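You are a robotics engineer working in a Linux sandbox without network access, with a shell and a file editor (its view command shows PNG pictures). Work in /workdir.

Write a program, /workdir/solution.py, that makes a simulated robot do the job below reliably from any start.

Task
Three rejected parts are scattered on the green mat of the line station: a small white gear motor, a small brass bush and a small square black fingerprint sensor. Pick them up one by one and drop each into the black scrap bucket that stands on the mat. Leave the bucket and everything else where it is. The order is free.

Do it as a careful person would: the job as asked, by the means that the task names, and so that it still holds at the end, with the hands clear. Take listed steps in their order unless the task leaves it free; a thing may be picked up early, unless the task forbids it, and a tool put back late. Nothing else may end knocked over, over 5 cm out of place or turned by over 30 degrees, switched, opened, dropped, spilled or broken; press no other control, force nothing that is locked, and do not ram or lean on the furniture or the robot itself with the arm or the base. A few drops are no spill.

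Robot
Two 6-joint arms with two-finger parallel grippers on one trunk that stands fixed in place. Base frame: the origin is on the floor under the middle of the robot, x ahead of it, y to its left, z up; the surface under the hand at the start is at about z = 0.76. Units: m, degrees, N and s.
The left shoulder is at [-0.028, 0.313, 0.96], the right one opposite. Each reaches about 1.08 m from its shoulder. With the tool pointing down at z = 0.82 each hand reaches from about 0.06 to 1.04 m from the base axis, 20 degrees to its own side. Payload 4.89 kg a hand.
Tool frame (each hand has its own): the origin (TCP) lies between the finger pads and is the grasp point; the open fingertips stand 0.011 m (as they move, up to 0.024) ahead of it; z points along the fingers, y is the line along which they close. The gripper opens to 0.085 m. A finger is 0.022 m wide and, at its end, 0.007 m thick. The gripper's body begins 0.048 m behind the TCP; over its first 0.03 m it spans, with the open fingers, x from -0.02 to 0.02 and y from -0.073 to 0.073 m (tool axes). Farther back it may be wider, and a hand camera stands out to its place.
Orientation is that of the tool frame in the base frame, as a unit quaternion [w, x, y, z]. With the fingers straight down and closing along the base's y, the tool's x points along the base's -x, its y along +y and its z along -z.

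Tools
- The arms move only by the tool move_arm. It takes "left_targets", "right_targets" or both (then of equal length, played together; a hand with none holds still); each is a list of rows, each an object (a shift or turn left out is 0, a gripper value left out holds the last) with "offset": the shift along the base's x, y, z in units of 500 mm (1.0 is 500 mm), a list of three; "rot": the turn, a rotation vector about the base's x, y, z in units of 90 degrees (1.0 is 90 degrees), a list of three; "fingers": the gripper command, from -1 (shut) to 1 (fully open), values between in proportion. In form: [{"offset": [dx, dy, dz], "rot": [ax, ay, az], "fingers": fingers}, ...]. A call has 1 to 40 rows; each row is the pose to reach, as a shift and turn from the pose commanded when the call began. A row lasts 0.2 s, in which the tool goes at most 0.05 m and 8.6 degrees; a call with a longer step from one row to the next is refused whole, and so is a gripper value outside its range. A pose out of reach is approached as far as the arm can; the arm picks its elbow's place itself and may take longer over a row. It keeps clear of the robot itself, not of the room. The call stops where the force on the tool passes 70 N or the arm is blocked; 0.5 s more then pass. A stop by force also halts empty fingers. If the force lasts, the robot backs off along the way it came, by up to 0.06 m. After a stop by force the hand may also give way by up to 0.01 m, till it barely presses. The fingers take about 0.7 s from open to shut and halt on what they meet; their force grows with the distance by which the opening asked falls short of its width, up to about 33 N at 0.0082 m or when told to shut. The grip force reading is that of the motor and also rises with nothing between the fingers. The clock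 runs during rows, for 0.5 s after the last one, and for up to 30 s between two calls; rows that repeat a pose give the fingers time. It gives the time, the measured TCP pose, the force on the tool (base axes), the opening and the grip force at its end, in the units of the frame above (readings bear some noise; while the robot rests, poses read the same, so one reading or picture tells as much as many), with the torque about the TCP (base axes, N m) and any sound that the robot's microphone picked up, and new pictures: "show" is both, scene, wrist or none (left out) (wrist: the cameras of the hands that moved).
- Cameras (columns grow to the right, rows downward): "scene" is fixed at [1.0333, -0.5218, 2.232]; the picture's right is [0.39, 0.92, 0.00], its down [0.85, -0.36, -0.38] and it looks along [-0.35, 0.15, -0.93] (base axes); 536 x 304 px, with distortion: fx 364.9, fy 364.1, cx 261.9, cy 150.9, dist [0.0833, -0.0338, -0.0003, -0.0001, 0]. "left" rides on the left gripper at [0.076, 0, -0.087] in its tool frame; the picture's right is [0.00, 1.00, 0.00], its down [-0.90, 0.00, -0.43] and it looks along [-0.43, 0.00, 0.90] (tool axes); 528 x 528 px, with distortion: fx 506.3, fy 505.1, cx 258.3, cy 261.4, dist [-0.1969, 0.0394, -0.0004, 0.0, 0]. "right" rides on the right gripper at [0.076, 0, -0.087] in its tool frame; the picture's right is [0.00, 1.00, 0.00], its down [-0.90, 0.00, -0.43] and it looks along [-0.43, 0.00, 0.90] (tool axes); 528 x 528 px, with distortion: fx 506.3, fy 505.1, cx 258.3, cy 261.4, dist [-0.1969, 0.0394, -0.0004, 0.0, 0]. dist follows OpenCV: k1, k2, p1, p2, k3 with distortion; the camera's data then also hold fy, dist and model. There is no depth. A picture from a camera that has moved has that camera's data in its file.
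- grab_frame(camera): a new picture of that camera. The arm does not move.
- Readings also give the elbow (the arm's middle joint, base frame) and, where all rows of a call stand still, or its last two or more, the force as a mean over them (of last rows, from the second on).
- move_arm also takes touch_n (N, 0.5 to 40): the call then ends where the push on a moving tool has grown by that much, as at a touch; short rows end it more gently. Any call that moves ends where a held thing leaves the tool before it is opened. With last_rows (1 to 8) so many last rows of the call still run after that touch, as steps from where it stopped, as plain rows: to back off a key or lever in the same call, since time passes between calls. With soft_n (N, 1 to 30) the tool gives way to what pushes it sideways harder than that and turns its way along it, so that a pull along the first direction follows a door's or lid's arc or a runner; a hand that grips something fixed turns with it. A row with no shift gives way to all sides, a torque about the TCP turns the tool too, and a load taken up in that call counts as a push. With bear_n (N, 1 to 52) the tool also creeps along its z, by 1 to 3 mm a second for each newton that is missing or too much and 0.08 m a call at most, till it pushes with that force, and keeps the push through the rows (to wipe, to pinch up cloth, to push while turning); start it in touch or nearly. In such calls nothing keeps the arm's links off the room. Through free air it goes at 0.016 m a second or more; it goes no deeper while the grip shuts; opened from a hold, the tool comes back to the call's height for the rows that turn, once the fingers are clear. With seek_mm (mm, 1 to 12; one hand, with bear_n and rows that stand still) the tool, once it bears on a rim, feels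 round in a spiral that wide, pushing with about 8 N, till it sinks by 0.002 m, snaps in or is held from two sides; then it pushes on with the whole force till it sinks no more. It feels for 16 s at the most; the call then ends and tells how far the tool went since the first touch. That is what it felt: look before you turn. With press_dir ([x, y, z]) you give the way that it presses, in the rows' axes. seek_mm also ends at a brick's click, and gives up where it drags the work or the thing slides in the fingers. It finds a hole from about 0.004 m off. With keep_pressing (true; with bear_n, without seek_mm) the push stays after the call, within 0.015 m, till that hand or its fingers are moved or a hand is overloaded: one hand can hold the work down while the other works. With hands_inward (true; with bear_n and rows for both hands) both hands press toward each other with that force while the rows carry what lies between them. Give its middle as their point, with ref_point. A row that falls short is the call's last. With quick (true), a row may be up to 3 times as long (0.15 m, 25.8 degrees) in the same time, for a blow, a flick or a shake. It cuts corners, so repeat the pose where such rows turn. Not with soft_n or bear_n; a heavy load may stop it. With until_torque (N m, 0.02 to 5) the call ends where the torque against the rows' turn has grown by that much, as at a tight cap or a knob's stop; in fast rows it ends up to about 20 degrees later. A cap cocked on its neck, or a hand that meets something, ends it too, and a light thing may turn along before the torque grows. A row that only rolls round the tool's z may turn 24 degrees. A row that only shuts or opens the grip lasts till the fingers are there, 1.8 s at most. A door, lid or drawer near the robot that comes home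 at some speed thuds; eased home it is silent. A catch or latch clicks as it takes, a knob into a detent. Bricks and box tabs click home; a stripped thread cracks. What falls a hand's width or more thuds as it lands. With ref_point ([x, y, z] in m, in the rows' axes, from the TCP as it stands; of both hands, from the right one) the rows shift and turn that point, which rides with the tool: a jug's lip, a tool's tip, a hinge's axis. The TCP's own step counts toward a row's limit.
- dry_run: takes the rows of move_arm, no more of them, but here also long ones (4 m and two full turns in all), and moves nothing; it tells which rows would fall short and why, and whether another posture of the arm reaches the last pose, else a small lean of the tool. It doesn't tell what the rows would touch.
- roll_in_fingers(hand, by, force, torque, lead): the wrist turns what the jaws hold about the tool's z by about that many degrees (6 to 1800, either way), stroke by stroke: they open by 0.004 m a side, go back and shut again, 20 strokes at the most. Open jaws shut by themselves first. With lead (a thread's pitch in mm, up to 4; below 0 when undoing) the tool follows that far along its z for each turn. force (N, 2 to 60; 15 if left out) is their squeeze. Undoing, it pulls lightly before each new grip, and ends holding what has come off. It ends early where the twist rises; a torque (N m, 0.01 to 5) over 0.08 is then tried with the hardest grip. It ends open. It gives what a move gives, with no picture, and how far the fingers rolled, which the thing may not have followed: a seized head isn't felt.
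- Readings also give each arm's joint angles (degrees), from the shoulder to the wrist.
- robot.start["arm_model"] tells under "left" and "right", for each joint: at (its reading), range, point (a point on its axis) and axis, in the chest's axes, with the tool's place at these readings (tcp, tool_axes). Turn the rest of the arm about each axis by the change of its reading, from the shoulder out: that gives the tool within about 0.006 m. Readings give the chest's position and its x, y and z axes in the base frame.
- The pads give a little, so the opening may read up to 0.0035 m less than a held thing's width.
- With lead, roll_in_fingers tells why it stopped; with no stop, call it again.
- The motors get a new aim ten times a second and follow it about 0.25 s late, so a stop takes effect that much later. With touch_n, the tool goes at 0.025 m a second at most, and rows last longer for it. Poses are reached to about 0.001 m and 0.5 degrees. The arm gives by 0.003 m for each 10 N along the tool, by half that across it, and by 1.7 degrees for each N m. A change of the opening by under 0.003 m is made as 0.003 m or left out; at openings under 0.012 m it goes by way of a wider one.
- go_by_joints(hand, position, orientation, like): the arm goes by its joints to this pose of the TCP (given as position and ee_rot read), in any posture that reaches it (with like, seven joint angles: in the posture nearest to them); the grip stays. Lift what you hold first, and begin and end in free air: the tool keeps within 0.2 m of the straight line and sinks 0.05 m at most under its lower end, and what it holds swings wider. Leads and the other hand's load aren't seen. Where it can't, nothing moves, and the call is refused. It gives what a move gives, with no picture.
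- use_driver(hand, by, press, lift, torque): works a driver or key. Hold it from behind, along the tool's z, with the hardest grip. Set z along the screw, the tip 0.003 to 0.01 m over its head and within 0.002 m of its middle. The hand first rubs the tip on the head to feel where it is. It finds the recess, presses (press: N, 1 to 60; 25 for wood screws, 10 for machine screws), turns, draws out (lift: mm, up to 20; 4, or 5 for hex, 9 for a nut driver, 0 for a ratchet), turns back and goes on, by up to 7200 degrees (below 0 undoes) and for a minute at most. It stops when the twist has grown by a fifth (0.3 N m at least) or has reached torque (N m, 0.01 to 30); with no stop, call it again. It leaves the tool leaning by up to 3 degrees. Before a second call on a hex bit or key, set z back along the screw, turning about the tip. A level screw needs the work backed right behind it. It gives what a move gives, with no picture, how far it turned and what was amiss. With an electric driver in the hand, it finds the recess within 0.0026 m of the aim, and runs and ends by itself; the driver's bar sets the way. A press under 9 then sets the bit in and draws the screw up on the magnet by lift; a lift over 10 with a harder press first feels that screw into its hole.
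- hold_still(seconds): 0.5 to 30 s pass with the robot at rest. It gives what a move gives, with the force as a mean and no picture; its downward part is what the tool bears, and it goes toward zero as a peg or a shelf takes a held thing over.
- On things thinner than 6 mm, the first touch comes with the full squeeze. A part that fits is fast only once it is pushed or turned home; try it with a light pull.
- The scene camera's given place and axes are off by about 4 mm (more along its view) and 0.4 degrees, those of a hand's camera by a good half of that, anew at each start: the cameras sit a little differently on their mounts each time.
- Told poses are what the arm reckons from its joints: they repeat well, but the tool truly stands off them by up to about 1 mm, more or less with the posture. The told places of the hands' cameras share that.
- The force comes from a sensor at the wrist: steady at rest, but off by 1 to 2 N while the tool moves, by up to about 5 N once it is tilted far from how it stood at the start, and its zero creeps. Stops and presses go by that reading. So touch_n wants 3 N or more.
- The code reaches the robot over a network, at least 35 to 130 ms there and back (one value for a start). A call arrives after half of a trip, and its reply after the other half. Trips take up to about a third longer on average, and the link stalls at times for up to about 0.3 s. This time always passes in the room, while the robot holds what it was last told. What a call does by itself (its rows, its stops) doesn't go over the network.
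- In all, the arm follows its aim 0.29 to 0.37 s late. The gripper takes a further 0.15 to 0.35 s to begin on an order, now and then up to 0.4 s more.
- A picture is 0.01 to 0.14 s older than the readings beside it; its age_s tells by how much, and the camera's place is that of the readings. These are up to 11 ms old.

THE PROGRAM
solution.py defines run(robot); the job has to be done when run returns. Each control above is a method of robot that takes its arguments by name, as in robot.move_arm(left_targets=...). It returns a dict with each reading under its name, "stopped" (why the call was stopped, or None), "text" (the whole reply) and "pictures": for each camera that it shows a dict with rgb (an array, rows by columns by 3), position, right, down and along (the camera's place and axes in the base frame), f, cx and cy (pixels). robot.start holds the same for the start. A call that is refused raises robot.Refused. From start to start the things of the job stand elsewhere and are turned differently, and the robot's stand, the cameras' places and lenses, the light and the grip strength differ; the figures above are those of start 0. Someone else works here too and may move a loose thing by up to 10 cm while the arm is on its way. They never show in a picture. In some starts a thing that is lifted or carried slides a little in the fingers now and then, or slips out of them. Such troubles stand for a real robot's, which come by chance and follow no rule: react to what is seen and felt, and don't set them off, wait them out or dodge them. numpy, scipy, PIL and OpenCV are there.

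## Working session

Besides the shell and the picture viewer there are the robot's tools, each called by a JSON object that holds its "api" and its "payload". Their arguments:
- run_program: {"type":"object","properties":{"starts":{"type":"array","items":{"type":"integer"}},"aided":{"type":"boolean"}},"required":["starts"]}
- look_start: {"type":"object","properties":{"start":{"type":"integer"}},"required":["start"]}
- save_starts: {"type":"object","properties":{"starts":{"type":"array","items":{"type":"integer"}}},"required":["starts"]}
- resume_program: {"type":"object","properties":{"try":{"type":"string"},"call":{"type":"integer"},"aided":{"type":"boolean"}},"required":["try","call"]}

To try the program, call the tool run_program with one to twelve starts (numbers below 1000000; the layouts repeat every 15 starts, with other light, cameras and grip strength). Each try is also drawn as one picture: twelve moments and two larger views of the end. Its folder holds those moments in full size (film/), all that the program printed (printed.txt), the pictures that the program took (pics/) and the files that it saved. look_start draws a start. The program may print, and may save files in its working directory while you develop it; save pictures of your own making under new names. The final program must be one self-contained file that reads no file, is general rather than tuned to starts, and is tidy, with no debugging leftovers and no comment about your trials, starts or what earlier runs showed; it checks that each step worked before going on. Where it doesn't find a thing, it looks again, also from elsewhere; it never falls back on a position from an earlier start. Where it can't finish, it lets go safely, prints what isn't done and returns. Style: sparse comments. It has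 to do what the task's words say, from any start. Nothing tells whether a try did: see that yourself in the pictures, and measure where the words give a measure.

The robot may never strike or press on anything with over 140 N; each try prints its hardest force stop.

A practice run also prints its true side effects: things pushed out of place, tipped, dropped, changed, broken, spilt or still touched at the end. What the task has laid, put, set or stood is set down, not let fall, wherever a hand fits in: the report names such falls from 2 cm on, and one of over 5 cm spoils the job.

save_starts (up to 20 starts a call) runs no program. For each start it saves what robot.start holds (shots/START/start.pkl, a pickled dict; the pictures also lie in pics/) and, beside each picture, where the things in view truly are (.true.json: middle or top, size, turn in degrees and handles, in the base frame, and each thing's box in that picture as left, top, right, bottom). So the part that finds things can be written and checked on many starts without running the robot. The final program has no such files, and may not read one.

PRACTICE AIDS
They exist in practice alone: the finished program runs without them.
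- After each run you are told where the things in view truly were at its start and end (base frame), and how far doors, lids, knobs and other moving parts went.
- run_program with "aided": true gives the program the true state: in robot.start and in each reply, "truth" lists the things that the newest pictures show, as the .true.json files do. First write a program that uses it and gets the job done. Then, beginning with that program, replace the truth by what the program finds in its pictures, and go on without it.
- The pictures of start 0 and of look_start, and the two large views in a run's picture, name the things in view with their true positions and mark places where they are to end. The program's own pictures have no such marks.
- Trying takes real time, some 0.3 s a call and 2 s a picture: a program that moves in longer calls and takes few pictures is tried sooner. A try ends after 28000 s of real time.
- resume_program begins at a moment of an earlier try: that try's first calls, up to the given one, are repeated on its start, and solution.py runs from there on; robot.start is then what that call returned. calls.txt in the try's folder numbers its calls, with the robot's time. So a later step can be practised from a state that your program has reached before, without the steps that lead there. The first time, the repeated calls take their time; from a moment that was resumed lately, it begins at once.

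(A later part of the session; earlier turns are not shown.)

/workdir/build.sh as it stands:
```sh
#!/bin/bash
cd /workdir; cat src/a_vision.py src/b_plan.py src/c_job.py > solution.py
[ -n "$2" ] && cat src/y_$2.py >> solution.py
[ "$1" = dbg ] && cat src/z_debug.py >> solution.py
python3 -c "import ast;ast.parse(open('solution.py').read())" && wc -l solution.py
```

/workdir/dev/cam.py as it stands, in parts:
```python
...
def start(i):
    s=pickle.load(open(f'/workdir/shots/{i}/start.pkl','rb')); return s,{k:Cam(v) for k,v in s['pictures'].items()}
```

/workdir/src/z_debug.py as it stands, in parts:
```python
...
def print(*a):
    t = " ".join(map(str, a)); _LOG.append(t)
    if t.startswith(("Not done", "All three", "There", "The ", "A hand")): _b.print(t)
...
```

```bash
cd /workdir && cat src/b_plan.py
```

```text
# ---------------------------------------------------------------- planning
# A pose is [x, y, z, lean about x, lean about y, yaw]; all zero angles mean fingers straight down.

Grasp = namedtuple("Grasp", "arm top hover low width opening")

FULL_OPENING = 0.085
TRAVEL_Z = RIM_Z + 0.095
HOVER = 0.10
BLOCKED = 50.0
UP = np.array([0.0, 0.0, 1.0])
CAMERA = np.array([0.076, 0.0, -0.087])


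def wrap(angle):
    return (angle + np.pi) % (2 * np.pi) - np.pi


def tool_axes(pose):
    pose = np.asarray(pose)
    lean = Rotation.from_rotvec(pose[..., 3:6] * [1, 1, 0])
    yaw = Rotation.from_rotvec(pose[..., 3:6] * UP)
    return (lean * yaw).as_matrix() * [-1, 1, -1]


def make_pose(xy, z, yaw, pitch=0.0, roll=0.0):
    """With a positive pitch the fingers point the way the camera looks."""
    return np.array([*xy, z, *(turn(yaw) @ [roll, -pitch]), yaw])


def shifted(pose, shift):
    return np.concatenate([pose[:3] + shift, pose[3:]])


def backed(pose, distance):
    return shifted(pose, -distance * tool_axes(pose)[:, 2])


def raised(pose):
    return shifted(pose, max(0.0, TRAVEL_Z - pose[2]) * UP)


def steps_between(a, b, shift, degrees):
    angle = np.hypot(np.linalg.norm(b[3:5] - a[3:5]), b[5] - a[5])
    return max(np.linalg.norm(b[:3] - a[:3]) / shift, np.degrees(angle) / degrees)


def along(*poses, shift=0.04):
    legs = [np.linspace(a, b, 2 + int(steps_between(a, b, shift, 20))) for a, b in zip(poses, poses[1:])]
    return np.concatenate(legs)


def fingertip(opening):
    """How far the fingertips stand ahead of the TCP; they swing forward as they shut."""
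    return np.sqrt(0.0575 ** 2 - (opening / 2 - 0.0057) ** 2) - 0.033


def tip_depth(pose, opening):
    """How far the lowest corner of a fingertip lies under the TCP."""
    x, y, z = np.abs(tool_axes(pose)[2])
    return 0.010 * x + (opening / 2 + 0.007) * y + fingertip(opening) * z


def gripper_spheres(opening):
    """Rows of x, y, z and radius in the tool frame."""
    half, tip = opening / 2, fingertip(opening)
    finger = [(x, half + 0.006, tip - back, 0.007) for x in (-0.005, 0.005) for back in (0.007, 0.018, 0.03)]
    knuckle = np.linspace((half + 0.023, tip - 0.051), (0.058, -0.08), 4)
    finger += [(x, y, z, 0.011) for x in (-0.008, 0.008) for y, z in knuckle] + [(0, 0.02, -0.07, 0.023)]
    camera = [(0.08, 0, -0.1, 0.022), (0.05, 0, -0.115, 0.012), (-0.044, 0, -0.093, 0.023), (-0.044, 0, -0.115, 0.023)]
    return np.vstack([finger, np.array(finger) * [1, -1, 1, 1], camera, (0, 0, -0.115, 0.043)])


class Arm:
    UPPER, FORE, OFFSET, HAND = 0.425, 0.392, 0.134, 0.242

    def __init__(self, side, start):
        self.side, self.sign = side, 1 if side == "left" else -1
        self.base = np.add(start["chest position"], start["arm_model"][side]["point"][0])

    def heading(self, xy):
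        """The direction in which the arm stretches to have its wrist over xy."""
        d = xy - self.base[:2]
        aside = np.arcsin(np.minimum(self.OFFSET / np.linalg.norm(d, axis=-1), 1))
        return np.arctan2(d[..., 1], d[..., 0]) + self.sign * aside

    def shape(self, poses, opening):
        """Spheres round the gripper, the wrist and the two long links, and whether all poses are in reach."""
        axes, tcp = tool_axes(poses), poses[:, :3]
        tool = axes[:, :, 2]
        wrist = tcp - self.HAND * tool
        heading = self.heading(wrist[:, :2])
        out = np.stack([np.cos(heading), np.sin(heading), 0 * heading], -1)
        left = np.cross(UP, out)
        link = np.cross(tool, left)
        bend = np.linalg.norm(link, axis=1)
        link /= bend[:, None]
        knee = wrist - 0.1 * link
        cuff = knee + self.sign * 0.127 * left
        far, high = np.sum((cuff - self.base) * out, 1), cuff[:, 2] - self.base[2]
        span = np.hypot(far, high)
        fold = np.clip((self.UPPER ** 2 + span ** 2 - self.FORE ** 2) / (2 * self.UPPER * span), -1, 1)
        rise = np.arctan2(high, far) + np.arccos(fold)
        elbow = self.base + self.UPPER * (np.cos(rise)[:, None] * out + np.sin(rise)[:, None] * UP)
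        inward = -self.sign * 0.138 * left
        twist = np.sum(-axes[:, :, 0] * link, 1)
        reachable = np.all((span > 0.17) & (span < 0.803) & (rise < 2.45) & (bend > 0.5) & (twist > -0.96)
                           & (np.abs(poses[:, 5] - heading) < 2.8))

        def rod(a, b, count, radius):
            centres = np.linspace(a, b, count, axis=1)
            return np.dstack([centres, np.full(centres.shape[:2], radius)])

        local = gripper_spheres(opening)
        centres = tcp[:, None] + local[:, :3] @ axes.swapaxes(1, 2)
        gripper = np.dstack([centres, np.broadcast_to(local[:, 3], centres.shape[:2])])
        joints = np.hstack([rod(tcp - 0.14 * tool, wrist - 0.02 * tool, 6, 0.044),
                            rod(wrist, knee - 0.02 * link, 5, 0.045),
                            rod(knee, cuff + self.sign * 0.025 * left, 6, 0.045)])
        links = np.hstack([rod(cuff, elbow, 12, 0.046), rod(elbow, elbow + inward, 3, 0.065),
                           rod(elbow + inward, self.base + inward, 9, 0.062)])
        return gripper, joints, links, reachable

    def bulk(self, pose):
        spheres = np.hstack(self.shape(pose[None], FULL_OPENING)[:3])[0]
        return spheres[spheres[:, 3] > 0.02]


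def sphere_gap(a, b):
    a, b = a.reshape(-1, 4), b.reshape(-1, 4)
    return np.min(cdist(a[:, :3], b[:, :3]) - a[:, 3:] - b[:, 3])


def box_gap(points, radii, low, high):
    beyond = np.maximum(np.maximum(np.subtract(low, points), points - high), 0)
    return np.min(np.linalg.norm(beyond, axis=-1) - radii)


class Room:
    """What the arms have to keep clear of."""

    WALL_TOP = MAT_Z + WALL_HEIGHT
    # Boxes in the bench's frame: three walls, two posts, the rail with its sheets and the lamp.
    FURNITURE = np.array([
        [(0.02, 0.0, 0), (1, 0.02, WALL_TOP)],
        [(0.02, -MAT_WIDTH - 0.02, 0), (1, -MAT_WIDTH, WALL_TOP)],
        [(MAT_DEPTH, -MAT_WIDTH, 0), (1, 0, WALL_TOP)],
        [(MAT_DEPTH - 0.005, -0.05, 0), (1, 0.02, 2)],
        [(MAT_DEPTH - 0.005, -MAT_WIDTH - 0.02, 0), (1, -MAT_WIDTH + 0.05, 2)],
        [(MAT_DEPTH - 0.025, -MAT_WIDTH, 1.2), (1, 0, 2)],
        [(0.15, -MAT_WIDTH, 1.6), (1, 0, 2)]])
    LAMP_CORD = np.linspace((0.35, -0.62, 1.6, 0.02), (0.56, -0.85, 1.17, 0.02), 12)

    def __init__(self, bench, tray, bucket):
        self.bench, self.tray, self.bucket = bench, tray, bucket

    def bucket_gap(self, spheres):
        radial = np.linalg.norm(spheres[..., :2] - self.bucket, axis=-1)
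        z = np.clip(spheres[..., 2], MAT_Z, RIM_Z)
        wall = np.interp(z, [MAT_Z, RIM_Z - 0.08, RIM_Z], [FOOT_RADIUS - 0.005, RIM_RADIUS - 0.007, RIM_RADIUS - 0.005])
        sideways = np.maximum(np.abs(radial - wall) - 0.012, 0)
        return np.min(np.hypot(sideways, spheres[..., 2] - z) - spheres[..., 3])

    def furniture_gap(self, spheres):
        local = np.column_stack([self.bench.local(spheres[:, :2]), spheres[:, 2:]])
        gap = box_gap(local[:, None, :3], local[:, 3:], self.FURNITURE[:, 0], self.FURNITURE[:, 1])
        return min(gap, sphere_gap(local, self.LAMP_CORD), self.tray_gap(spheres))

    def tray_gap(self, spheres):
        if self.tray is None:
            return np.inf
        centre, half, angle = self.tray
        points = np.column_stack([(spheres[:, :2] - centre) @ turn(angle), spheres[:, 2]])
        return box_gap(points, spheres[:, 3], (*-half, 0), (*half, MAT_Z + TRAY_HEIGHT))

    def fall_cost(self, xy):
        """A part that fell here might bounce off the open front of the bench or land in the tray."""
        by_tray = max(0, 0.05 - self.tray_gap(np.array([[*xy, MAT_Z, 0]])))
        return 8 * max(0, 0.17 - self.bench.local(xy)[0]) + 12 * by_tray

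    def risk(self, arm, poses, opening, other, clutter=()):
        """Zero for a roomy path, more for a tight one, over BLOCKED for one that touches or is out of reach."""
        gripper, joints, links, reachable = arm.shape(poses, opening)
        if not reachable:
            return np.inf
        hand = np.hstack([gripper, joints])
        spheres = np.hstack([hand, links]).reshape(-1, 4)
        own = np.linalg.norm(hand[:, :, None, :3] - links[:, None, -9:, :3], axis=-1) - hand[..., 3:] - 0.062
        bulky = spheres[spheres[:, 3] > 0.02]
        gaps = [(self.bucket_gap(spheres), 0.03), (self.furniture_gap(spheres) - 0.002, 0.014),
                (own.min(), 0.03), (sphere_gap(bulky, other) - 0.01, 0.04),
                (np.min(bulky[:, 2] - bulky[:, 3]) - MAT_Z - 0.005, 0.02)]
        low = spheres[spheres[:, 2] - spheres[:, 3] < MAT_Z + 0.024]
        if len(clutter) and len(low):
            gaps.append((np.min(cdist(low[:, :2], clutter) - low[:, 3:]), 0.01))
        return sum(BLOCKED * (gap < 0) + 3 * max(0, 1 - gap / wanted) ** 2 for gap, wanted in gaps)


def cheapest(options, risk, limit=BLOCKED):
    """Of (cost, option) pairs, the option with the least sum of cost and risk under the limit, and that sum."""
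    best, least = None, limit
    for cost, option in sorted(options, key=lambda pair: pair[0]):
        if cost >= least:
            break
        total = cost + risk(option)
        if total < least:
            best, least = option, total
    return best, least


def holds_of(part):
    """Cost, yaw, place and width of each way to set the jaws on the part."""
    if part.name != MOTOR:
        return [(3.0 * abs(off), yaw, part.xy + turn(yaw) @ [0.007 * off, 0], 0.021)
                for yaw in np.radians(np.arange(0, 360, 15)) for off in (0, 1, -1)]
    # The jaws pull the gearbox straight if they meet it askew.
    gearbox = part.xy + turn(part.angle) @ [0.012, 0]
    across = [(abs(skew) / 12, part.angle + np.radians(side + skew), gearbox, 0.032 + abs(skew) / 4000)
              for side in (0, 180) for skew in (0, 16, -16, 32, -32)]
    return across + [(0.8, part.angle + np.radians(side), part.xy, LENGTH[MOTOR]) for side in (90, 270)]


def grasp_options(arm, part):
    """Ways to hold the part, each with a cost that prefers an upright hand."""
    heading = arm.heading(part.xy)
    # Rolls are given by how far they lift one fingertip off the mat.
    rolls = {0: 0.0, 0.0035: 0.6, -0.0035: 0.6, 0.007: 2.0, -0.007: 2.0}
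    if part.name != MOTOR:
        rolls = {0: 0.0, 0.003: 1.5, -0.003: 1.5}
    for hold_cost, yaw, xy, width in holds_of(part):
        twist = wrap(yaw - heading)
        for rise, roll_cost in rolls.items():
            for pitch in (0, 8, -8, 16, -16, 24, -24, 32, -32, 40, -40, 50, -50):
                cost = hold_cost + roll_cost + (pitch / 28) ** 2 + abs(pitch) / 80 + 0.15 * abs(twist)
                yield cost, (arm, make_pose(xy, MAT_Z, heading + twist, np.radians(pitch), rise / width), width)


def make_grasp(arm, spot, width):
    """The poses that bring the fingertips down to the mat at that spot, their lowest corners beside it."""
    opening = min(width + 0.022, FULL_OPENING)
    axes = tool_axes(spot)
    low = shifted(backed(spot, fingertip(opening)), axes[:, 0] * axes[2, 0] * 0.0095)
    low[2] = MAT_Z + tip_depth(spot, opening)
    return Grasp(arm, None, backed(low, HOVER), low, width, opening)


def plan_lift(room, arm, pose, other, limit=BLOCKED):
    """The pose above the bucket's rim to which the hand rises most safely from this one."""
    angles = arm.heading(pose[:2]) + np.radians(np.arange(0, 360, 45))
    asides = [(0, 0)] + [turn(angle) @ [reach, 0] for reach in (0.05, 0.11, 0.17) for angle in angles]
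    options = [(4 * np.linalg.norm(aside) + room.fall_cost(pose[:2] + aside), raised(shifted(pose, [*aside, 0])))
               for aside in asides]
    return cheapest(options, lambda top: room.risk(arm, along(pose, top, shift=0.03)[1:], FULL_OPENING, other), limit)


def plan_drop(room, arm, pose, other):
    """A pose with the fingers in the bucket's mouth, turned as little as may be from this pose."""
    heading = arm.heading(room.bucket)
    options = []
    for lean in (0, 15, 30, 45):
        for short in (0.0, 0.03):
            for depth in (0.05, 0.02, -0.01):
                for yaw in (pose[5], heading, heading - 1.5, heading + 1.5):
                    drop = make_pose(room.bucket - turn(heading) @ [short, 0], RIM_Z - depth, heading, np.radians(lean))
                    drop[5] = yaw
                    options.append((lean / 30 + 20 * short + 12 * (0.05 - depth) + 0.2 * abs(yaw - pose[5]), drop))
    return cheapest(options, lambda drop: room.risk(arm, along(pose, raised(drop), drop), FULL_OPENING, other))


def plan_grasp(room, part, others, bias):
    """The safest grasp from which the same arm also reaches the bucket."""
    def risk(option):
        grasp = make_grasp(*option)
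        arm, other = grasp.arm, others[grasp.arm]
        total = room.risk(arm, along(grasp.low, grasp.hover, shift=0.02), grasp.opening, other, part.clutter)
        if total < BLOCKED:
            total += plan_lift(room, arm, grasp.hover, other)[1]
            eye = grasp.hover[:3] + tool_axes(grasp.hover) @ CAMERA
            sight = np.linspace((*eye, 0.008), (*part.xy, PART_Z, 0.008), 12)[:-1]
            total += 3.0 * (min(room.bucket_gap(sight), room.furniture_gap(sight)) < 0)
            total += 2.0 * max(0, np.linalg.norm(eye[:2] - part.xy) / (eye[2] - PART_Z) - 0.8)
        return total

    options = []
    for arm in others:
        carry = make_pose(arm.base[:2] + [0.45, -0.25 * arm.sign], TRAVEL_Z, arm.heading(room.bucket))
        drop_cost = plan_drop(room, arm, carry, others[arm])[1]
        options += [(cost + drop_cost + bias(*option[:2]), option) for cost, option in grasp_options(arm, part)]
    best = cheapest(options, risk)[0]
    if best is None:
        return None
    grasp = make_grasp(*best)
    return grasp._replace(top=plan_lift(room, grasp.arm, grasp.hover, others[grasp.arm])[0])


def rest_pose(arm):
    """Out of the other arm's way, with the camera on the bench."""
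    if arm.side == "left":
        return make_pose((0.38, 0.20), 1.2, np.radians(-65), np.radians(25))
    return make_pose((0.33, -0.82), 1.2, np.radians(45), np.radians(20))
```

```bash
cd /workdir && cat src/c_job.py; cat src/z_debug.py; cat src/y_stress.py
```

```text
# ---------------------------------------------------------------- doing

def finger_command(opening):
    return float(np.clip(2 * opening / FULL_OPENING - 1, -1, 1))


class Job:
    def __init__(self, robot):
        self.robot, self.state = robot, robot.start
        self.left, self.right = self.arms = [Arm(side, robot.start) for side in ("left", "right")]
        self.room = None
        self.todo = [SENSOR, BUSH, MOTOR]
        self.seen = {}
        self.last_place = {}
        self.misses = []
        self.scrap = np.empty((0, 2))
        self.next_viewpoint = 0

    # moving

    def pose(self, arm):
        w, x, y, z = self.state[arm.side + "_ee_rot"]
        axes = Rotation.from_quat([x, y, z, w]).as_matrix()
        position = np.array(self.state[arm.side + "_position"])
        lean = np.cross(-UP, axes[:, 2])
        lean /= np.sinc(np.arccos(np.clip(-axes[2, 2], -1, 1)) / np.pi)
        spin = Rotation.from_rotvec(-lean).apply(-axes[:, 0])
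        heading = arm.heading((position - arm.HAND * axes[:, 2])[:2])
        return np.array([*position, *lean[:2], heading + wrap(np.arctan2(spin[1], spin[0]) - heading)])

    def opening(self, arm):
        return self.state[arm.side + "_opening"]

    def partner(self, arm):
        return self.left if arm is self.right else self.right

    def obstacle(self, arm):
        """The other arm as it stands."""
        return self.partner(arm).bulk(self.pose(self.partner(arm)))

    def resting(self):
        """For each arm, the other one at its rest."""
        return {self.partner(arm): arm.bulk(rest_pose(arm)) for arm in self.arms}

    def command(self, arm, rows, **options):
        """False if the robot refused or stopped the call."""
        try:
            self.state = self.robot.move_arm(**{arm.side + "_targets": rows}, **options)
        except self.robot.Refused as refusal:
            print(f"The robot refused a move: {refusal}")
            return False
        return not self.state["stopped"]

    def set_fingers(self, arm, opening):
        self.command(arm, [{"fingers": finger_command(opening)}])

    def play(self, arm, poses, opening=None, **options):
        """Run through the poses, a row for each."""
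        while len(poses):
            start = self.pose(arm)
            count = min(40, 1 + np.sum(np.abs(poses[1:, 5] - start[5]) < 2.0))
            turns = Rotation.from_matrix(tool_axes(poses[:count]) @ tool_axes(start).T).as_rotvec()
            rows = [{"offset": ((pose[:3] - start[:3]) / 0.5).tolist(), "rot": (rot / (np.pi / 2)).tolist()}
                    for pose, rot in zip(poses, turns)]
            if opening is not None:
                rows[0]["fingers"] = finger_command(opening)
            if not self.command(arm, rows, **options):
                return False
            poses = poses[count:]
        return True

    def move(self, arm, *goals, stride=0.04, **options):
        """Go through the goals, easing in and out of each leg. True if the last one was reached."""
        poses, start = [], self.pose(arm)
        for goal in goals:
            count = int(np.ceil(steps_between(start, goal, stride, 8)))
            speeds = np.array([1 / 3, 2 / 3] + [1] * (count - 2) + [2 / 3, 1 / 3] if count > 1 else [1])
            poses += [start + t * (goal - start) for t in np.cumsum(speeds) / speeds.sum()]
            start = goal
        return self.play(arm, np.array(poses + [start]), **options) and self.is_at(arm, start)

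    def is_at(self, arm, pose, shift=0.004, degrees=2):
        return steps_between(self.pose(arm), pose, shift, degrees) < 1

    def route(self, arm, goal):
        """Goals that lead up past the bucket's rim and over to the goal, or None if there is no clear way."""
        pose, other = self.pose(arm), self.obstacle(arm)
        lift = []
        if pose[2] < TRAVEL_Z - 0.01:
            top = plan_lift(self.room, arm, pose, other, limit=np.inf)[0]
            pose = raised(pose) if top is None else top
            lift = [pose]
        inward = arm.base[:2] + ([0.42, -0.3] if arm is self.left else [0.42, 0])
        middle = make_pose(inward, TRAVEL_Z + 0.03, (pose[5] + goal[5]) / 2)
        ways = [(0, [goal]), (2, [middle, goal])]
        way = cheapest(ways, lambda goals: self.room.risk(arm, along(pose, *goals)[1:], FULL_OPENING, other))[0]
        return way and lift + way

    def travel(self, arm, goal, **options):
        if self.is_at(arm, goal):
            return True
        goals = self.route(arm, goal)
        return goals is not None and self.move(arm, *goals, **options)

    def park(self, arm):
        return self.travel(arm, rest_pose(arm), opening=FULL_OPENING)

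    # looking

    def photograph(self, camera):
        return View(self.robot.grab_frame(camera=camera), camera)

    def note(self, *views):
        """Record the parts that these views show, each from the nearest camera; return their names."""
        parts = [part for view in views for part in find_parts(view, self.room.bench)]
        parts = {part.name: part for part in sorted(parts, key=lambda part: -part.distance)}
        self.seen.update(parts)
        return set(parts)

    def look(self, arm):
        """Find the bucket anew with all three cameras, and return this hand's view."""
        views = [self.photograph(camera) for camera in (arm.side, self.partner(arm).side, "scene")]
        bucket = find_bucket(views, self.room.bench, self.room.bucket)
        if bucket is not None:
            moved = np.linalg.norm(bucket - self.room.bucket) > 0.015
            self.room.bucket = bucket if moved else (2 * self.room.bucket + bucket) / 3
        return views[0]

    def survey(self):
        """Find the bench, the tray and the bucket from high over the front of the bench."""
        views = [View(self.robot.start, arm.side) for arm in self.arms]
        for x, y in ((0.33, -0.62), (0.27, -0.5), (0.42, -0.72)):
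            for arm, xy in ((self.right, (x, y)), (self.left, (x + 0.03, -0.1))):
                self.move(arm, make_pose(xy, 1.26, 0), opening=FULL_OPENING)
            views += [self.photograph(arm.side) for arm in self.arms]
            bench = find_bench(views)
            bucket = bench and find_bucket(views + [self.photograph("scene")], bench)
            if bucket is not None:
                self.room = Room(bench, find_tray(views, bench), bucket)
                self.note(*views)
                return True
        return False

    def look_from(self, xy, z, yaw):
        """The view of whichever hand gets there best, or None."""
        options = []
        for arm in self.arms:
            heading = arm.heading(xy)
            away = np.linalg.norm(self.pose(arm)[:2] - xy)
            for twist in (0, 0.8, -0.8):
                for lean in (0, 15):
                    pose = make_pose(xy, z, heading, np.radians(lean))
                    pose[5] = heading + wrap(yaw + twist - heading)
                    options.append((abs(twist) + lean / 15 + away, (arm, pose)))
        others = self.resting()
        best = cheapest(options, lambda o: self.room.risk(o[0], o[1][None], FULL_OPENING, others[o[0]]))[0]
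        if best and self.park(self.partner(best[0])) and self.travel(*best, opening=FULL_OPENING):
            return self.look(best[0])
        return None

    def viewpoints(self, near):
        """Places and headings for the camera: first by that place, then on round the bucket and over all the mat."""
        bench, bucket = self.room.bench, self.room.bucket
        if near is not None:
            angle = np.arctan2(*(bucket - near)[::-1])
            back = max(0.05, 0.18 - np.linalg.norm(bucket - near))
            yield near - turn(angle) @ [back, 0], TRAVEL_Z, angle
        tour = [(bucket + turn(a) @ [0.21, 0], TRAVEL_Z + 0.03, a + np.pi) for a in np.radians([-90, -30, 30, 90, 150, -150])]
        tour += [(bench.world((0.06, v)), 1.24, 0.0) for v in (-0.88, -0.52, -0.16)]
        tour += [(bench.world((0.36, v)), TRAVEL_Z, 0.0) for v in (-0.14, -0.4, -0.64, -0.88)]
        tour += [(bench.world((0.05, v)), TRAVEL_Z, 0.0) for v in (-0.95, -0.7, -0.42, -0.15)]
        for _ in tour:
            self.next_viewpoint += 1
            yield tour[(self.next_viewpoint - 1) % len(tour)]

    def search(self, name):
        views = (self.look_from(*viewpoint) for viewpoint in self.viewpoints(self.last_place.get(name)))
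        return any(name in self.note(view) for view in views if view)

    def new_scrap(self):
        """Look into the bucket. True if something lies there that did not before."""
        heading = self.right.heading(self.room.bucket)
        view = self.look_from(self.room.bucket - turn(heading) @ [0.02, 0], TRAVEL_Z, heading)
        if view is None:
            return False
        before, self.scrap = self.scrap, bucket_contents(view, self.room.bucket)
        return np.sum(np.all(cdist(self.scrap, before) > 0.008, axis=1)) >= 25

    # handling

    def plan(self, name, current=None):
        """A grasp unlike those that failed, and like the current one if that still does."""
        def unlike(a, b):
            return np.linalg.norm(a[3:5] - b[3:5]) + abs(a[5] - b[5])

        def bias(arm, pose):
            cost = sum(1.5 * max(0, 1 - unlike(pose, miss.low) / 0.6) for miss in self.misses
                       if miss.arm is arm and np.linalg.norm(miss.low[:2] - pose[:2]) < 0.04)
            if current:
                cost += min(3 * unlike(pose, current.low), 1.5) if arm is current.arm else 2
            return cost

        return plan_grasp(self.room, self.seen[name], self.resting(), bias)

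    def can_cut_across(self, grasp):
        """Whether the hand is near enough to go straight to its place over the part."""
        def risk(start):
            path = along(start, grasp.hover, shift=0.03)[1:]
            return self.room.risk(grasp.arm, path, FULL_OPENING, self.obstacle(grasp.arm))

        near = any(self.is_at(grasp.arm, pose, 0.11, 30) for pose in (grasp.top, grasp.hover))
        return near and risk(self.pose(grasp.arm)) < min(risk(grasp.top) + 1, BLOCKED)

    def approach(self, name):
        """Bring a hand over the part, planning anew after each look. Returns the grasp that a close look confirms."""
        grasp, close = None, False
        for _ in range(8):
            grasp = self.plan(name, grasp)
            if grasp is None:
                print(f"There is no clear way to the {name} where it was seen.")
                return None
            arm = grasp.arm
            if close and self.is_at(arm, grasp.hover, 0.015, 12):
                return grasp
            if not self.park(self.partner(arm)):
                break
            close = self.can_cut_across(grasp)
            go, goal = (self.move, grasp.hover) if close else (self.travel, grasp.top)
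            if not go(arm, goal, opening=FULL_OPENING) or (name not in self.note(self.look(arm)) and close):
                break
        self.misses.append(grasp)
        return None

    def holding(self, grasp):
        return 0.3 * grasp.width < self.opening(grasp.arm) < grasp.width + 0.012

    def take(self, grasp, part):
        """Feel down to the mat round the part, grip it and lift it."""
        arm = grasp.arm
        self.set_fingers(arm, grasp.opening)
        if not self.move(arm, grasp.hover, backed(grasp.low, 0.032), stride=0.025):
            return False
        if self.photograph(arm.side).sample(part.xy + grid(-0.008, 0.008, -0.008, 0.008, 0.001), PART_Z).green.mean() > 0.9:
            print(f"The {part.name} no longer lies where it was seen.")
            return False
        self.move(arm, backed(grasp.low, -0.006), stride=0.003, touch_n=4)
        pose = self.pose(arm)
        if abs(pose[2] - grasp.low[2]) > 0.007:
            return False
        swing = max(0, tip_depth(pose, grasp.width) - tip_depth(pose, grasp.opening))
        self.move(arm, shifted(pose, (swing + 0.002) * UP))
        self.set_fingers(arm, 0)
        return self.holding(grasp) and self.move(arm, grasp.hover, stride=0.02) and self.holding(grasp)

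    def carry(self, grasp):
        """Bring the part into the bucket's mouth."""
        arm = grasp.arm
        self.move(arm, grasp.top, stride=0.03)
        for _ in range(4):
            aim = self.room.bucket
            goal = plan_drop(self.room, arm, raised(self.pose(arm)), self.obstacle(arm))[0]
            if goal is None or not self.holding(grasp):
                return False
            if self.travel(arm, raised(goal), stride=0.03):
                self.look(arm)
                if np.linalg.norm(self.room.bucket - aim) < 0.015 and self.move(arm, goal, stride=0.02, touch_n=8):
                    return self.holding(grasp)
        return False

    def put_back(self, grasp):
        """Set the held part down by where it lay, or failing that on whatever is under the hand."""
        arm = grasp.arm
        if self.travel(arm, grasp.top):
            self.move(arm, grasp.hover)
        pose = self.pose(arm)
        self.move(arm, shifted(pose, (grasp.low[2] - pose[2]) * UP), stride=0.005, touch_n=5)
        self.set_fingers(arm, grasp.opening)
        self.move(arm, pose)

    def fetch(self, name):
        """One try at getting the part into the bucket."""
        grasp = self.approach(name)
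        part = self.seen.pop(name)
        if grasp is None:
            self.last_place.pop(name, None)
            return False
        arm = grasp.arm
        self.last_place[name] = part.xy
        lifted = self.take(grasp, part)
        if lifted and self.carry(grasp):
            self.set_fingers(arm, FULL_OPENING)
            landed = "thud" in self.state["text"]
            return self.new_scrap() or landed
        if lifted and not self.holding(grasp):
            print(f"The {name} slipped out of the fingers.")
            self.last_place[name] = place = self.pose(arm)[:2]
            return np.linalg.norm(place - self.room.bucket) < RIM_RADIUS + 0.03 and self.new_scrap()
        self.misses.append(grasp)
        if self.holding(grasp):
            self.put_back(grasp)
        else:
            self.set_fingers(arm, grasp.opening)
            self.move(arm, grasp.hover, stride=0.02)
        return False

    def clear_away(self, name):
        for _ in range(4):
            if name not in self.seen and not self.search(name):
                return name in self.last_place and self.new_scrap()
            if self.fetch(name):
                return True
        return False

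    def work(self):
        if not self.survey():
            print("Not done: the bench and its scrap bucket were not found.")
            return
        for _ in range(3):
            self.todo = [name for name in self.todo if not self.clear_away(name)]
        if not all([self.park(arm) for arm in self.arms]):
            print("A hand could not be brought to its rest.")
        print("Not done: " + ", ".join(self.todo) if self.todo else "All three parts are in the scrap bucket.")


def run(robot):
    Job(robot).work()


import pickle as _pk, time as _time
_run = run
import builtins as _b
_LOG = []
def print(*a):
    t = " ".join(map(str, a)); _LOG.append(t)
    if t.startswith(("Not done", "All three", "There", "The ", "A hand")): _b.print(t)
class _Spy:
    def __init__(s, r):
        s.r = r; s.start = r.start; s.Refused = r.Refused; s.frames = []; s.truth = {}; s.t = 0; s.state = r.start
        s._see(r.start)
    def _see(s, o):
        for t in o.get("truth") or []:
            old = s.truth.get(t["name"])
            if old and (np.linalg.norm(np.subtract(old["centre"], t["centre"])) > .003):
                print(f"   TRUTH t={s.t} {t['name']} {old['centre']} -> {t['centre']} tilt {t['tilt']}")
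            s.truth[t["name"]] = t
        for c, p in (o.get("pictures") or {}).items():
            q = dict(p); q["rgb"] = cv2.imencode(".png", p["rgb"])[1]
            s.frames.append((s.t, c, q, dict(s.truth), {k: v for k, v in s.state.items() if k.endswith(("position", "rot", "opening"))}))
    def __getattr__(s, n):
        f = getattr(s.r, n)
        def g(**k):
            o = f(**k)
            if "time_s" in o: s.t = o["time_s"]
            if n != "grab_frame":
                s.state = o
                h = "left" if "left_targets" in k else "right"
                extra = {a: b for a, b in o.items() if "sound" in a or "heard" in a}
                print(f" t={s.t} {n} {h} rows={len(k.get(h + '_targets', []))} {o.get(h + '_position')} open={o.get(h + '_opening')} F={o.get(h + '_ft_force')} {extra or ''} {('STOP ' + o['stopped'][:110]) if o.get('stopped') else ''}")
                known = ("left", "right", "time_s", "chest", "stopped in")
                for l in o["text"].split("\n"):
                    if not l.startswith(known): print("   TEXT", l[:200])
            s._see(o)
            return o
        return g
def _trace(cls, name, show=lambda r: r):
    f = getattr(cls, name)
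    def g(self, *a, **k):
        r = f(self, *a, **k)
        print(f"{name}({a[0] if a and isinstance(a[0], str) else ''}) -> {show(self, r)}")
        return r
    setattr(cls, name, g)
def _err(job, name, xy):
    t = job.robot.truth.get(name)
    return f"{np.round(xy, 3)}" + (f" err {np.round((xy - t['centre'][:2]) * 1000)}" if t else "")
_trace(Job, "look", lambda j, r: f"#{len(j.robot.frames) - 3} bucket {_err(j, 'scrap bin', j.room.bucket)}")
_trace(Job, "note", lambda j, r: "; ".join(f"{n} {_err(j, n, j.seen[n].xy)} a{np.degrees(j.seen[n].angle):.0f} c{len(j.seen[n].clutter)}" for n in r))
_trace(Job, "plan", lambda j, g: g and f"{g.arm.side} {np.round(g.low[:3], 3)} yaw {np.degrees(g.low[5]):.0f} lean {np.degrees(turn(-g.low[5]) @ g.low[3:5]).round()} w {g.width}")
_trace(Job, "survey", lambda j, r: r and f"{j.room.bench.origin.round(3)} {np.degrees(j.room.bench.angle):.1f} {_err(j, 'scrap bin', j.room.bucket)}")
_trace(Job, "new_scrap", lambda j, r: f"{r} {len(j.scrap)}")
for _n in ("take", "carry", "fetch", "search", "put_back"): _trace(Job, _n, lambda j, r: r)
_fb = find_bucket
def find_bucket(*a):
    r = _fb(*a)
    if r is None: print("   bucket not seen")
    return r
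def run(robot):
    spy = _Spy(robot)
    try: _run(spy)
    finally:
        _pk.dump(spy.frames, open("frames.pkl", "wb")); open("log.txt", "w").write("\n".join(_LOG))
        _b.print("fetch failed:", sum(l.startswith("fetch") and l.endswith("False") for l in _LOG), "other stops:", sum("STOP" in l and "as much as" not in l for l in _LOG))


def _stress(self):
    self.survey(); room = self.room
    rng = np.random.default_rng(int(self.robot.start["pictures"]["scene"]["rgb"].sum()))
    for name in list(self.todo):
        if name not in self.seen and not self.search(name): continue
        g = self.approach(name); part = self.seen.pop(name)
        if g and self.take(g, part):
            arm = g.arm; self.move(arm, g.top)
            for _ in range(300):
                xy = room.bench.world(rng.uniform((0.16, -0.9), (0.46, -0.12)))
                pose = make_pose(xy, TRAVEL_Z, arm.heading(xy) + rng.uniform(-1, 1), rng.uniform(-.8, .8), rng.uniform(-.6, .6))
                if np.linalg.norm(xy - room.bucket) > 0.16 and room.fall_cost(xy) < .1 and self.route(arm, pose):
                    self.travel(arm, pose); break
            self.set_fingers(arm, FULL_OPENING); self.state = self.robot.hold_still(seconds=2)
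        elif g:
            self.set_fingers(g.arm, g.opening); self.move(g.arm, g.hover)
    self.seen = {}; self.next_viewpoint = 0
    print("TOUR")
    for vp in self.viewpoints(None):
        view = self.look_from(*vp)
        if view: self.note(view)
        else: print("viewpoint out of reach", np.round(vp[0], 2))
    print("TOUR END")
    self.survey = lambda: True
    _work(self)
_work, Job.work = Job.work, _stress
```

```bash
cd /workdir && ./build.sh && ls; ls runs 2>/dev/null | tail -30; cat dev/t_fr.py; cat dev/fr.py; cat dev/crop.py; cat dev/t_plan.py; cat dev/t_rand.py; cat dev/log.sh
```

```text
878 solution.py
build.sh
dev
pics
runs
shots
solution.py
src
src_v1
start0
002_start0
007_start0
008_start1
008_start10
008_start11
008_start12
008_start2
008_start3
008_start4
008_start5
008_start6
008_start7
008_start8
008_start9
009_start13
009_start14
009_start5
009_start8
010_start100
010_start101
010_start102
010_start103
010_start104
010_start105
010_start106
010_start107
import sys,glob,os;sys.path[:0]=['dev','src']
from a_vision import *
from fr import frames
import pickle
def bench_of(F):
    W=[View({"pictures":{f[1]:f[2]}},f[1]) for f in F[:5] if f[1]!='scene']
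    return find_bench(W)
rows=[]
for run in sorted(sum([glob.glob('runs/'+a) for a in sys.argv[1:]],[])):
    run=os.path.basename(run); F=frames(run); b=bench_of(F)
    for i,(t,c,p,T,st) in enumerate(F):
        if c=='scene' or t>330: continue
        v=View({"pictures":{c:p}},c); P=find_parts(v,b)
        for q in P:
            if q.name not in T: continue
            e=q.xy-T[q.name]['centre'][:2]; sl=(q.xy-v.position[:2])/(v.position[2]-PART_Z); tn=np.linalg.norm(sl)
            if np.linalg.norm(e)>.015: print('FALSE',run,i,q.name,q.xy.round(3)); continue
            da=(np.degrees(q.angle)-T[q.name]['yaw']+90+180)%360-180
            rows.append((q.name,tn,q.distance,e@sl/tn,np.cross(sl/tn,e),0,0,da,run,i))
pickle.dump(rows,open('/tmp/rows.pkl','wb'))
for n in (MOTOR,BUSH,SENSOR):
    R=np.array([r[1:8] for r in rows if r[0]==n]); print(n)
    for lo,hi in ((0,.2),(.2,.4),(.4,.6),(.6,.8),(.8,1.1),(1.1,3)):
        for near in (1,0):
            S=R[(R[:,0]>=lo)&(R[:,0]<hi)&((R[:,1]<.35)==near)]
            if len(S): print(f'  tan {lo}-{hi} near {near} n={len(S)} along {1e3*S[:,2].mean():.1f}+-{1e3*S[:,2].std():.1f} across {1e3*S[:,3].mean():.1f}+-{1e3*S[:,3].std():.1f} len {S[:,4].min():.3f}-{S[:,4].max():.3f} wid {S[:,5].min():.3f}-{S[:,5].max():.3f}', f'ang {np.abs(S[:,6]).max():.0f}' if n==MOTOR else '')
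import sys,pickle,cv2,numpy as np
def frames(run):
    F=pickle.load(open(f'/workdir/runs/{run}/frames.pkl','rb'))
    for f in F: f[2]['rgb']=cv2.imdecode(f[2]['rgb'],1)
    return F
if __name__=='__main__':
    F=frames(sys.argv[1])
    if len(sys.argv)==2:
        for i,f in enumerate(F):
            if f[1]!='scene': print(i,f[0],f[1],np.round(f[2]['position'],3))
    else:
        ims=[]
        for i in sys.argv[3:]:
            im=F[int(i)][2]['rgb']
            if im.shape[0]!=528: im=cv2.resize(im,None,fx=528/304,fy=528/304)[:528,200:728]
            im=im.copy(); cv2.putText(im,i,(5,25),0,1,(255,0,0),2); ims.append(im)
        while len(ims)%3: ims.append(0*ims[0])
        cv2.imwrite(sys.argv[2],np.vstack([np.hstack(ims[k:k+3]) for k in range(0,len(ims),3)])[...,::-1])
import sys;sys.path[:0]=['dev','src']
from a_vision import *
from fr import frames
def crop(p,xy,r=70,size=280):
    v=View({"pictures":{"scene":p}},"scene"); u,w=[int(a[0,0]) for a in v.pixels(np.array(xy)[None,None],PART_Z)]
    im=cv2.copyMakeBorder(p['rgb'],r+20,r+20,r+20,r+20,cv2.BORDER_CONSTANT)[w+20:w+20+2*r,u+20:u+20+2*r]
    return cv2.resize(im,(size,size),interpolation=cv2.INTER_CUBIC)
def sheet(ims,path,n=5):
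    ims=list(ims)
    while len(ims)%n: ims.append(0*ims[0])
    cv2.imwrite(path,np.vstack([np.hstack(ims[k:k+n]) for k in range(0,len(ims),n)])[...,::-1])
import sys,time;sys.path[:0]=['dev','src']
exec(open('src/a_vision.py').read()+open('src/b_plan.py').read())
import pickle
from mont import truth
s=pickle.load(open('shots/0/start.pkl','rb')); arms=[Arm(k,s) for k in ('left','right')]
def body(a,p):
    x=np.hstack(a.shape(p[None],.085)[:3])[0]; return x[x[:,3]>.02]
others={arms[0]:body(arms[1],rest_pose(arms[1])),arms[1]:body(arms[0],rest_pose(arms[0]))}
def show(g,room):
    gr,j,l,_=g.arm.shape(along(g.low,g.hover,g.top,shift=.01),g.opening); sp=np.hstack([gr,j,l]).reshape(-1,4)
    d=plan_drop(room,g.arm,g.top,others[g.arm])[0]
    return f"{g.arm.side[0]} w{g.width} yaw {np.degrees(g.low[5]):.0f} lean {np.degrees(turn(-g.low[5])@g.low[3:5]).round()} aside {np.linalg.norm(g.top[:2]-g.hover[:2]):.2f} gaps {room.bucket_gap(sp):.3f} {room.furniture_gap(sp):.3f} drop "+('None' if d is None else f"{d[2]:.2f} {np.degrees(np.hypot(*d[3:5])):.0f}")
def room_of(i):
    for k in range(i,100,15):
        st=pickle.load(open(f'shots/{k}/start.pkl','rb')); W=[View(st,n) for n in ('left','right')]
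        b=find_bench(W)
        if b and find_tray(W,b) is not None: break
    T=truth(i); return Room(b,find_tray(W,b),np.array(T['scrap bin']['centre'][:2])),T
if __name__=='__main__':
  for i in range(15):
    room,T=room_of(i); print(i,'tray',room.tray and (room.bench.local(room.tray[0]).round(3),room.tray[1].round(3),round(np.degrees(room.tray[2]))))
    for n in (MOTOR,BUSH,SENSOR):
        t0=time.time(); p=Part(n,np.array(T[n]['centre'][:2]),np.radians(T[n]['yaw']-90),(),0)
        g=plan_grasp(room,p,others,lambda a,p:0)
        print(i,n[:5],'d %.3f'%np.linalg.norm(p.xy-room.bucket),g and show(g,room),'%.1fs'%(time.time()-t0))
import sys;sys.path[:0]=['dev']
from t_plan import *
N=int(sys.argv[1]); tot=bad=0
for i in map(int,sys.argv[2:]):
    room,T=room_of(i); rng=np.random.default_rng(i)
    for n in (MOTOR,BUSH,SENSOR):
        k=0
        while k<N:
            xy=np.array(T[n]['centre'][:2])+turn(rng.uniform(0,7))@[rng.uniform(.04,.10),0]; r=LENGTH[n]/2; ang=rng.uniform(0,7)
            c,h,a=room.tray; tg=np.linalg.norm(np.maximum(np.abs((xy-c)@turn(a))-h+.008,0))
            ins=room.bench.inset(xy); d=np.linalg.norm(xy-room.bucket)
            if ins<r+.01 or d<.12+r or tg<r+.005: continue
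            k+=1; tot+=1; t0=time.time()
            g=plan_grasp(room,Part(n,xy,ang,(),0),others,lambda a,p:0)
            dt=time.time()-t0
            if g is None or dt>3: print(i,n[:5],xy.round(3),'ang %.0f d %.3f inset %.3f tray %.3f'%(np.degrees(ang)%180,d,ins,tg),g and show(g,room),'%.1fs'%dt,flush=True)
            bad+=g is None
print(bad,'of',tot)
#!/bin/bash
grep -v "^ t=.*move_arm.*rows=[0-9]* .*F=[^S]*$" /workdir/runs/$1/log.txt | grep -v "as much as was asked" | cut -c1-190
```

{"api": "run_program", "payload": {"starts": [200,201]}}

```text
start 200: the program ran to its end; ended at 162 s after 105 calls; force stops 0; side effects: none; picture: runs/011_start200/film.png
truly, at the start (base frame, m): gear motor middle [0.768, -0.216, 0.771], turned -38.0 degrees; scrap bin middle [0.549, -0.38, 0.895], turned 97.0 degrees; brass bush middle [0.429, -0.165, 0.768], turned 116.0 degrees; fingerprint sensor middle [0.434, -0.648, 0.766], turned 88.0 degrees
truly, at the end (base frame, m): gear motor middle [0.587, -0.331, 0.775], turned -133.0 degrees; scrap bin middle [0.549, -0.38, 0.895], turned 97.0 degrees; brass bush middle [0.526, -0.367, 0.772], turned 157.0 degrees; fingerprint sensor middle [0.552, -0.351, 0.77], turned -130.0 degrees
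The fingerprint sensor no longer lies where it was seen.
All three parts are in the scrap bucket.

start 201: the program ran to its end; ended at 130 s after 85 calls; force stops 0; side effects: none; picture: runs/011_start201/film.png
truly, at the start (base frame, m): gear motor middle [0.389, -0.1, 0.771], turned 177.0 degrees; scrap bin middle [0.613, -0.403, 0.895], turned 96.0 degrees; brass bush middle [0.384, -0.191, 0.768], turned -15.0 degrees; fingerprint sensor middle [0.353, -0.888, 0.766], turned -127.0 degrees
truly, at the end (base frame, m): gear motor middle [0.63, -0.402, 0.775], turned 177.0 degrees; scrap bin middle [0.613, -0.403, 0.895], turned 96.0 degrees; brass bush middle [0.591, -0.404, 0.772], turned 23.0 degrees; fingerprint sensor middle [0.684, -0.408, 0.77], turned 88.0 degrees
All three parts are in the scrap bucket.
```

```bash
cd /workdir && grep -n "STOP" runs/010_start107/log.txt | grep -v "as much as" | head; cat runs/010_start107/printed.txt | tail -20; n=$(grep -n "STOP" runs/010_start107/log.txt | grep -v "as much as" | head -1 | cut -d: -f1); sed -n "$((n-14)),$((n+8))p" runs/010_start107/log.txt | cut -c1-260; python3 - <<'E'
import pickle
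s=pickle.load(open('shots/0/start.pkl','rb'))
import pprint; pprint.pprint(s['arm_model']['left'],width=160)
E
```

```text
70: t=86.0 move_arm right rows=8 [0.3336, -0.06, 0.8641] open=0.0 F=[0.2, -0.1, -0.6]  STOP stopped in row 6 (right hand): the held thing left the tool; the commanded pose is now the measured one
375: t=568.0 move_arm left rows=16 [0.4529, -0.2403, 0.797] open=0.0436 F=[0.9, -0.2, 0.5]  STOP stopped in row 16 (left hand): the arm was blocked (forearm on something outside); the commanded pose is now t
Not done: brass bush
fetch failed: 12 other stops: 2
plan(gear motor) -> right [ 0.356 -0.073  0.782] yaw -28 lean [ -0. -16.] w 0.032
 t=70.6 move_arm right rows=11 [0.4998, -0.0876, 1.1248] open=0.0852 F=[-0.3, -0.3, 0.1]  
look() -> #20 bucket [ 0.466 -0.378] err [-1.  1.]
note() -> brass bush [ 0.448 -0.263] err [0. 1.] a0 c343
plan(gear motor) -> right [ 0.356 -0.073  0.782] yaw -28 lean [ -0. -16.] w 0.032
 t=74.0 move_arm right rows=11 [0.3316, -0.0602, 0.8783] open=0.0852 F=[-0.5, -0.5, -0.5]  
look() -> #23 bucket [ 0.466 -0.378] err [-1.  1.]
note() -> gear motor [ 0.367 -0.077] err [-2.  4.] a153 c0
plan(gear motor) -> right [ 0.354 -0.07   0.782] yaw -27 lean [ -0. -16.] w 0.032
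 t=75.8 move_arm right rows=1 [0.3317, -0.0602, 0.8784] open=0.054 F=[-0.1, -0.7, -0.7]  
 t=77.8 move_arm right rows=7 [0.3458, -0.0657, 0.813] open=0.054 F=[-0.5, -0.2, -0.2]  
 t=81.3 move_arm right rows=16 [0.3533, -0.0705, 0.7823] open=0.054 F=[0.1, -0.2, 0.1]  STOP stopped in row 14 (right hand): the force on the tool changed by as much as was asked; the commanded pose now 
 t=82.3 move_arm right rows=2 [0.3533, -0.0704, 0.7874] open=0.054 F=[-0.6, -0.3, -0.7]  
 t=84.4 move_arm right rows=1 [0.3531, -0.0705, 0.7874] open=0.032 F=[-0.6, -0.3, 0.1]  
 t=86.0 move_arm right rows=8 [0.3336, -0.06, 0.8641] open=0.0 F=[0.2, -0.1, -0.6]  STOP stopped in row 6 (right hand): the held thing left the tool; the commanded pose is now the measured one
   TRUTH t=86.0 gear motor [0.37, -0.079, 0.771] -> [0.354, -0.073, 0.771] tilt 0
take() -> False
 t=87.6 move_arm right rows=1 [0.3335, -0.0599, 0.8641] open=0.054 F=[0.0, -0.4, -0.7]  
 t=88.7 move_arm right rows=2 [0.3288, -0.0583, 0.8783] open=0.054 F=[-0.1, -0.3, -0.8]  
TOUR
 t=94.8 move_arm right rows=26 [0.4663, -0.577, 1.1545] open=0.0848 F=[0.3, 0.3, 0.0]  
 t=95.8 move_arm right rows=2 [0.4655, -0.5876, 1.1557] open=0.0848 F=[0.5, 0.4, 0.5]  
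look() -> #27 bucket [ 0.466 -0.378] err [-1.  1.]
{'at': [39.46, 9.9, 0.0, 57.21, 67.12, 90.0, 39.46],
 'axis': [[0.0, 0.0, -1.0],
          [0.6356, 0.772, 0.0],
          [0.0, 0.0, 0.0],
          [0.6356, 0.772, 0.0],
          [-0.6356, -0.772, 0.0],
          [0.772, -0.6356, 0.0003],
          [-0.0002, 0.0002, 1.0]],
 'point': [[0.06, 0.42, 0.0],
           [-0.0277, 0.3135, 0.0],
           [-0.0277, 0.3135, 0.0],
           [0.112, 0.3682, 0.4187],
           [0.3908, 0.1386, 0.5712],
           [0.31, 0.0406, 0.5712],
           [0.3873, -0.023, 0.4712]],
 'range': [[-170.0, 170.0], [-95.0, 112.0], [0.0, 0.0], [2.0, 164.0], [-66.0, 273.0], [-170.0, 170.0], [-175.0, 175.0]],
 'slides': [False, False, False, False, False, False, False],
 'tcp': [0.3873, -0.023, 0.3292],
 'tool_axes': [[-1.0, 0.0001, -0.0002], [0.0001, 1.0, -0.0002], [0.0002, -0.0002, -1.0]]}
```

```bash
cd /workdir && sed -n "362,384p" runs/010_start107/log.txt | cut -c1-300; ls runs/010_start107 runs/010_start107/film; grep -n "568" runs/010_start107/calls.txt | cut -c1-400
```

```text
search(brass bush) -> True
plan(brass bush) -> left [ 0.453 -0.248  0.785] yaw 90 lean [ 8. 50.] w 0.021
 t=545.9 move_arm left rows=17 [0.5028, -0.1773, 1.1262] open=0.0852 F=[1.3, 0.8, 1.2]  
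 t=547.1 move_arm left rows=3 [0.5155, -0.1714, 1.1257] open=0.0852 F=[0.7, 0.2, 1.2]  
look() -> #218 bucket [ 0.463 -0.379] err [-4. -0.]
note() -> brass bush [ 0.447 -0.263] err [-1.  1.] a0 c289
plan(brass bush) -> left [ 0.451 -0.244  0.785] yaw 90 lean [ 8. 50.] w 0.021
 t=554.9 move_arm left rows=11 [0.4627, -0.1678, 0.8486] open=0.0852 F=[1.3, 0.5, 1.8]  
look() -> #221 bucket [ 0.463 -0.379] err [-4.  0.]
note() -> brass bush [ 0.448 -0.265] err [ 0. -1.] a0 c1293
plan(brass bush) -> left [ 0.451 -0.246  0.785] yaw 90 lean [ 8. 50.] w 0.021
 t=561.4 move_arm left rows=1 [0.4628, -0.1678, 0.8487] open=0.0436 F=[1.0, 0.6, 1.7]  
 t=563.5 move_arm left rows=7 [0.4549, -0.2213, 0.8052] open=0.0436 F=[1.6, 1.0, 1.8]  
 t=568.0 move_arm left rows=16 [0.4529, -0.2403, 0.797] open=0.0436 F=[0.9, -0.2, 0.5]  STOP stopped in row 16 (left hand): the arm was blocked (forearm on something outside); the commanded pose is now t
   TEXT the left forearm leant on something, up to 78 N
   TEXT hardest press of base, trunk or arm so far: 77 N
   TEXT stops so far: 1
take() -> False
 t=568.9 move_arm left rows=1 [0.453, -0.2404, 0.7969] open=0.0436 F=[1.0, -0.5, 0.2]  
   TEXT hardest press of base, trunk or arm so far: 77 N
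   TEXT stops so far: 1
 t=571.1 move_arm left rows=8 [0.4636, -0.1691, 0.8485] open=0.0436 F=[0.9, -0.2, 0.6]  
   TEXT hardest press of base, trunk or arm so far: 77 N
runs/010_start107:
calls.txt
film
film.png
frames.pkl
log.txt
pics
printed.txt
solution.py

runs/010_start107/film:
00_0s.png
01_148s.png
02_293s.png
03_386s.png
04_441s.png
05_517s.png
06_597s.png
07_629s.png
08_662s.png
09_671s.png
10_697s.png
11_734s.png
371:371 568.0 s move_arm
372:372 568.9 s move_arm
```

```bash
cd /workdir && cp solution.py /tmp/solution_clean.py && cat > solution.py <<'E'
import pickle
def run(robot):
    s=robot.start
    print(s["text"])
    out={"start":{k:v for k,v in s.items() if k!="pictures"}}
    for c in ("scene","right","left"):
        out[c]=robot.grab_frame(camera=c)["pictures"][c]
    pickle.dump(out,open("probe.pkl","wb"))
E
```

```text
(no output)
```

{"api": "resume_program", "payload": {"try": "010_start107", "call": 371, "aided": true}}

```text
start 107: the program ran to its end; ended at 568 s after 3 calls; force stops 0; side effects: none; picture: runs/012_start107/film.png
truly, at the start (base frame, m): gear motor middle [0.369, -0.081, 0.771], turned -117.0 degrees; scrap bin middle [0.467, -0.379, 0.895], turned -8.0 degrees; brass bush middle [0.354, -0.175, 0.768], turned 114.0 degrees; fingerprint sensor middle [0.443, -0.737, 0.766], turned 147.0 degrees
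truly, at the end (base frame, m): gear motor middle [0.484, -0.344, 0.78], turned -149.0 degrees; scrap bin middle [0.467, -0.379, 0.895], turned -7.0 degrees; brass bush middle [0.448, -0.264, 0.771], turned 74.0 degrees; fingerprint sensor middle [0.482, -0.393, 0.77], turned 146.0 degrees; parts bin middle [0.77, -0.065, 0.797], turned -86.0 degrees; antistatic brush middle [0.658, -0.603, 0.766], turned 80.0 degrees
time_s: 568.0
left_position: [0.4529, -0.2403, 0.7968]
left_ee_rot: [0.347, 0.641, -0.637, 0.251]
left_ft_force: [0.9, -0.2, 0.5]
left_wrist_torque: [0.09, 0.11, -0.1]
left_opening: 0.0436
left_finger_force: 0.0
left_joint angles: [36.2, 50.0, 0.0, 97.9, 177.2, 46.6, 138.6]
left_elbow: [0.318, 0.2219, 1.2331]
right_position: [0.3305, -0.8202, 1.2001]
right_ee_rot: [0.162, -0.377, 0.91, 0.066]
right_ft_force: [-1.0, 0.3, 0.3]
right_wrist_torque: [-0.08, -0.12, -0.03]
right_opening: 0.0852
right_finger_force: 0.0
right_joint angles: [-80.6, 0.3, 0.0, 80.4, 68.8, 73.7, -127.4]
right_elbow: [0.067, -0.421, 1.385]
left joints allow a turn about the tool's z of: [310.0, -30.0]
the left forearm leant on something, up to 78 N
chest position: [-0.0001, -0.0001, 0.96]
chest axes: [[1.0, 0.0, 0.0001], [0.0, 1.0, 0.0], [-0.0001, 0.0, 1.0]]
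hardest press of base, trunk or arm so far: 77 N
stops so far: 1
stopped in row 16 (left hand): the arm was blocked (forearm on something outside); the commanded pose is now the measured one
```

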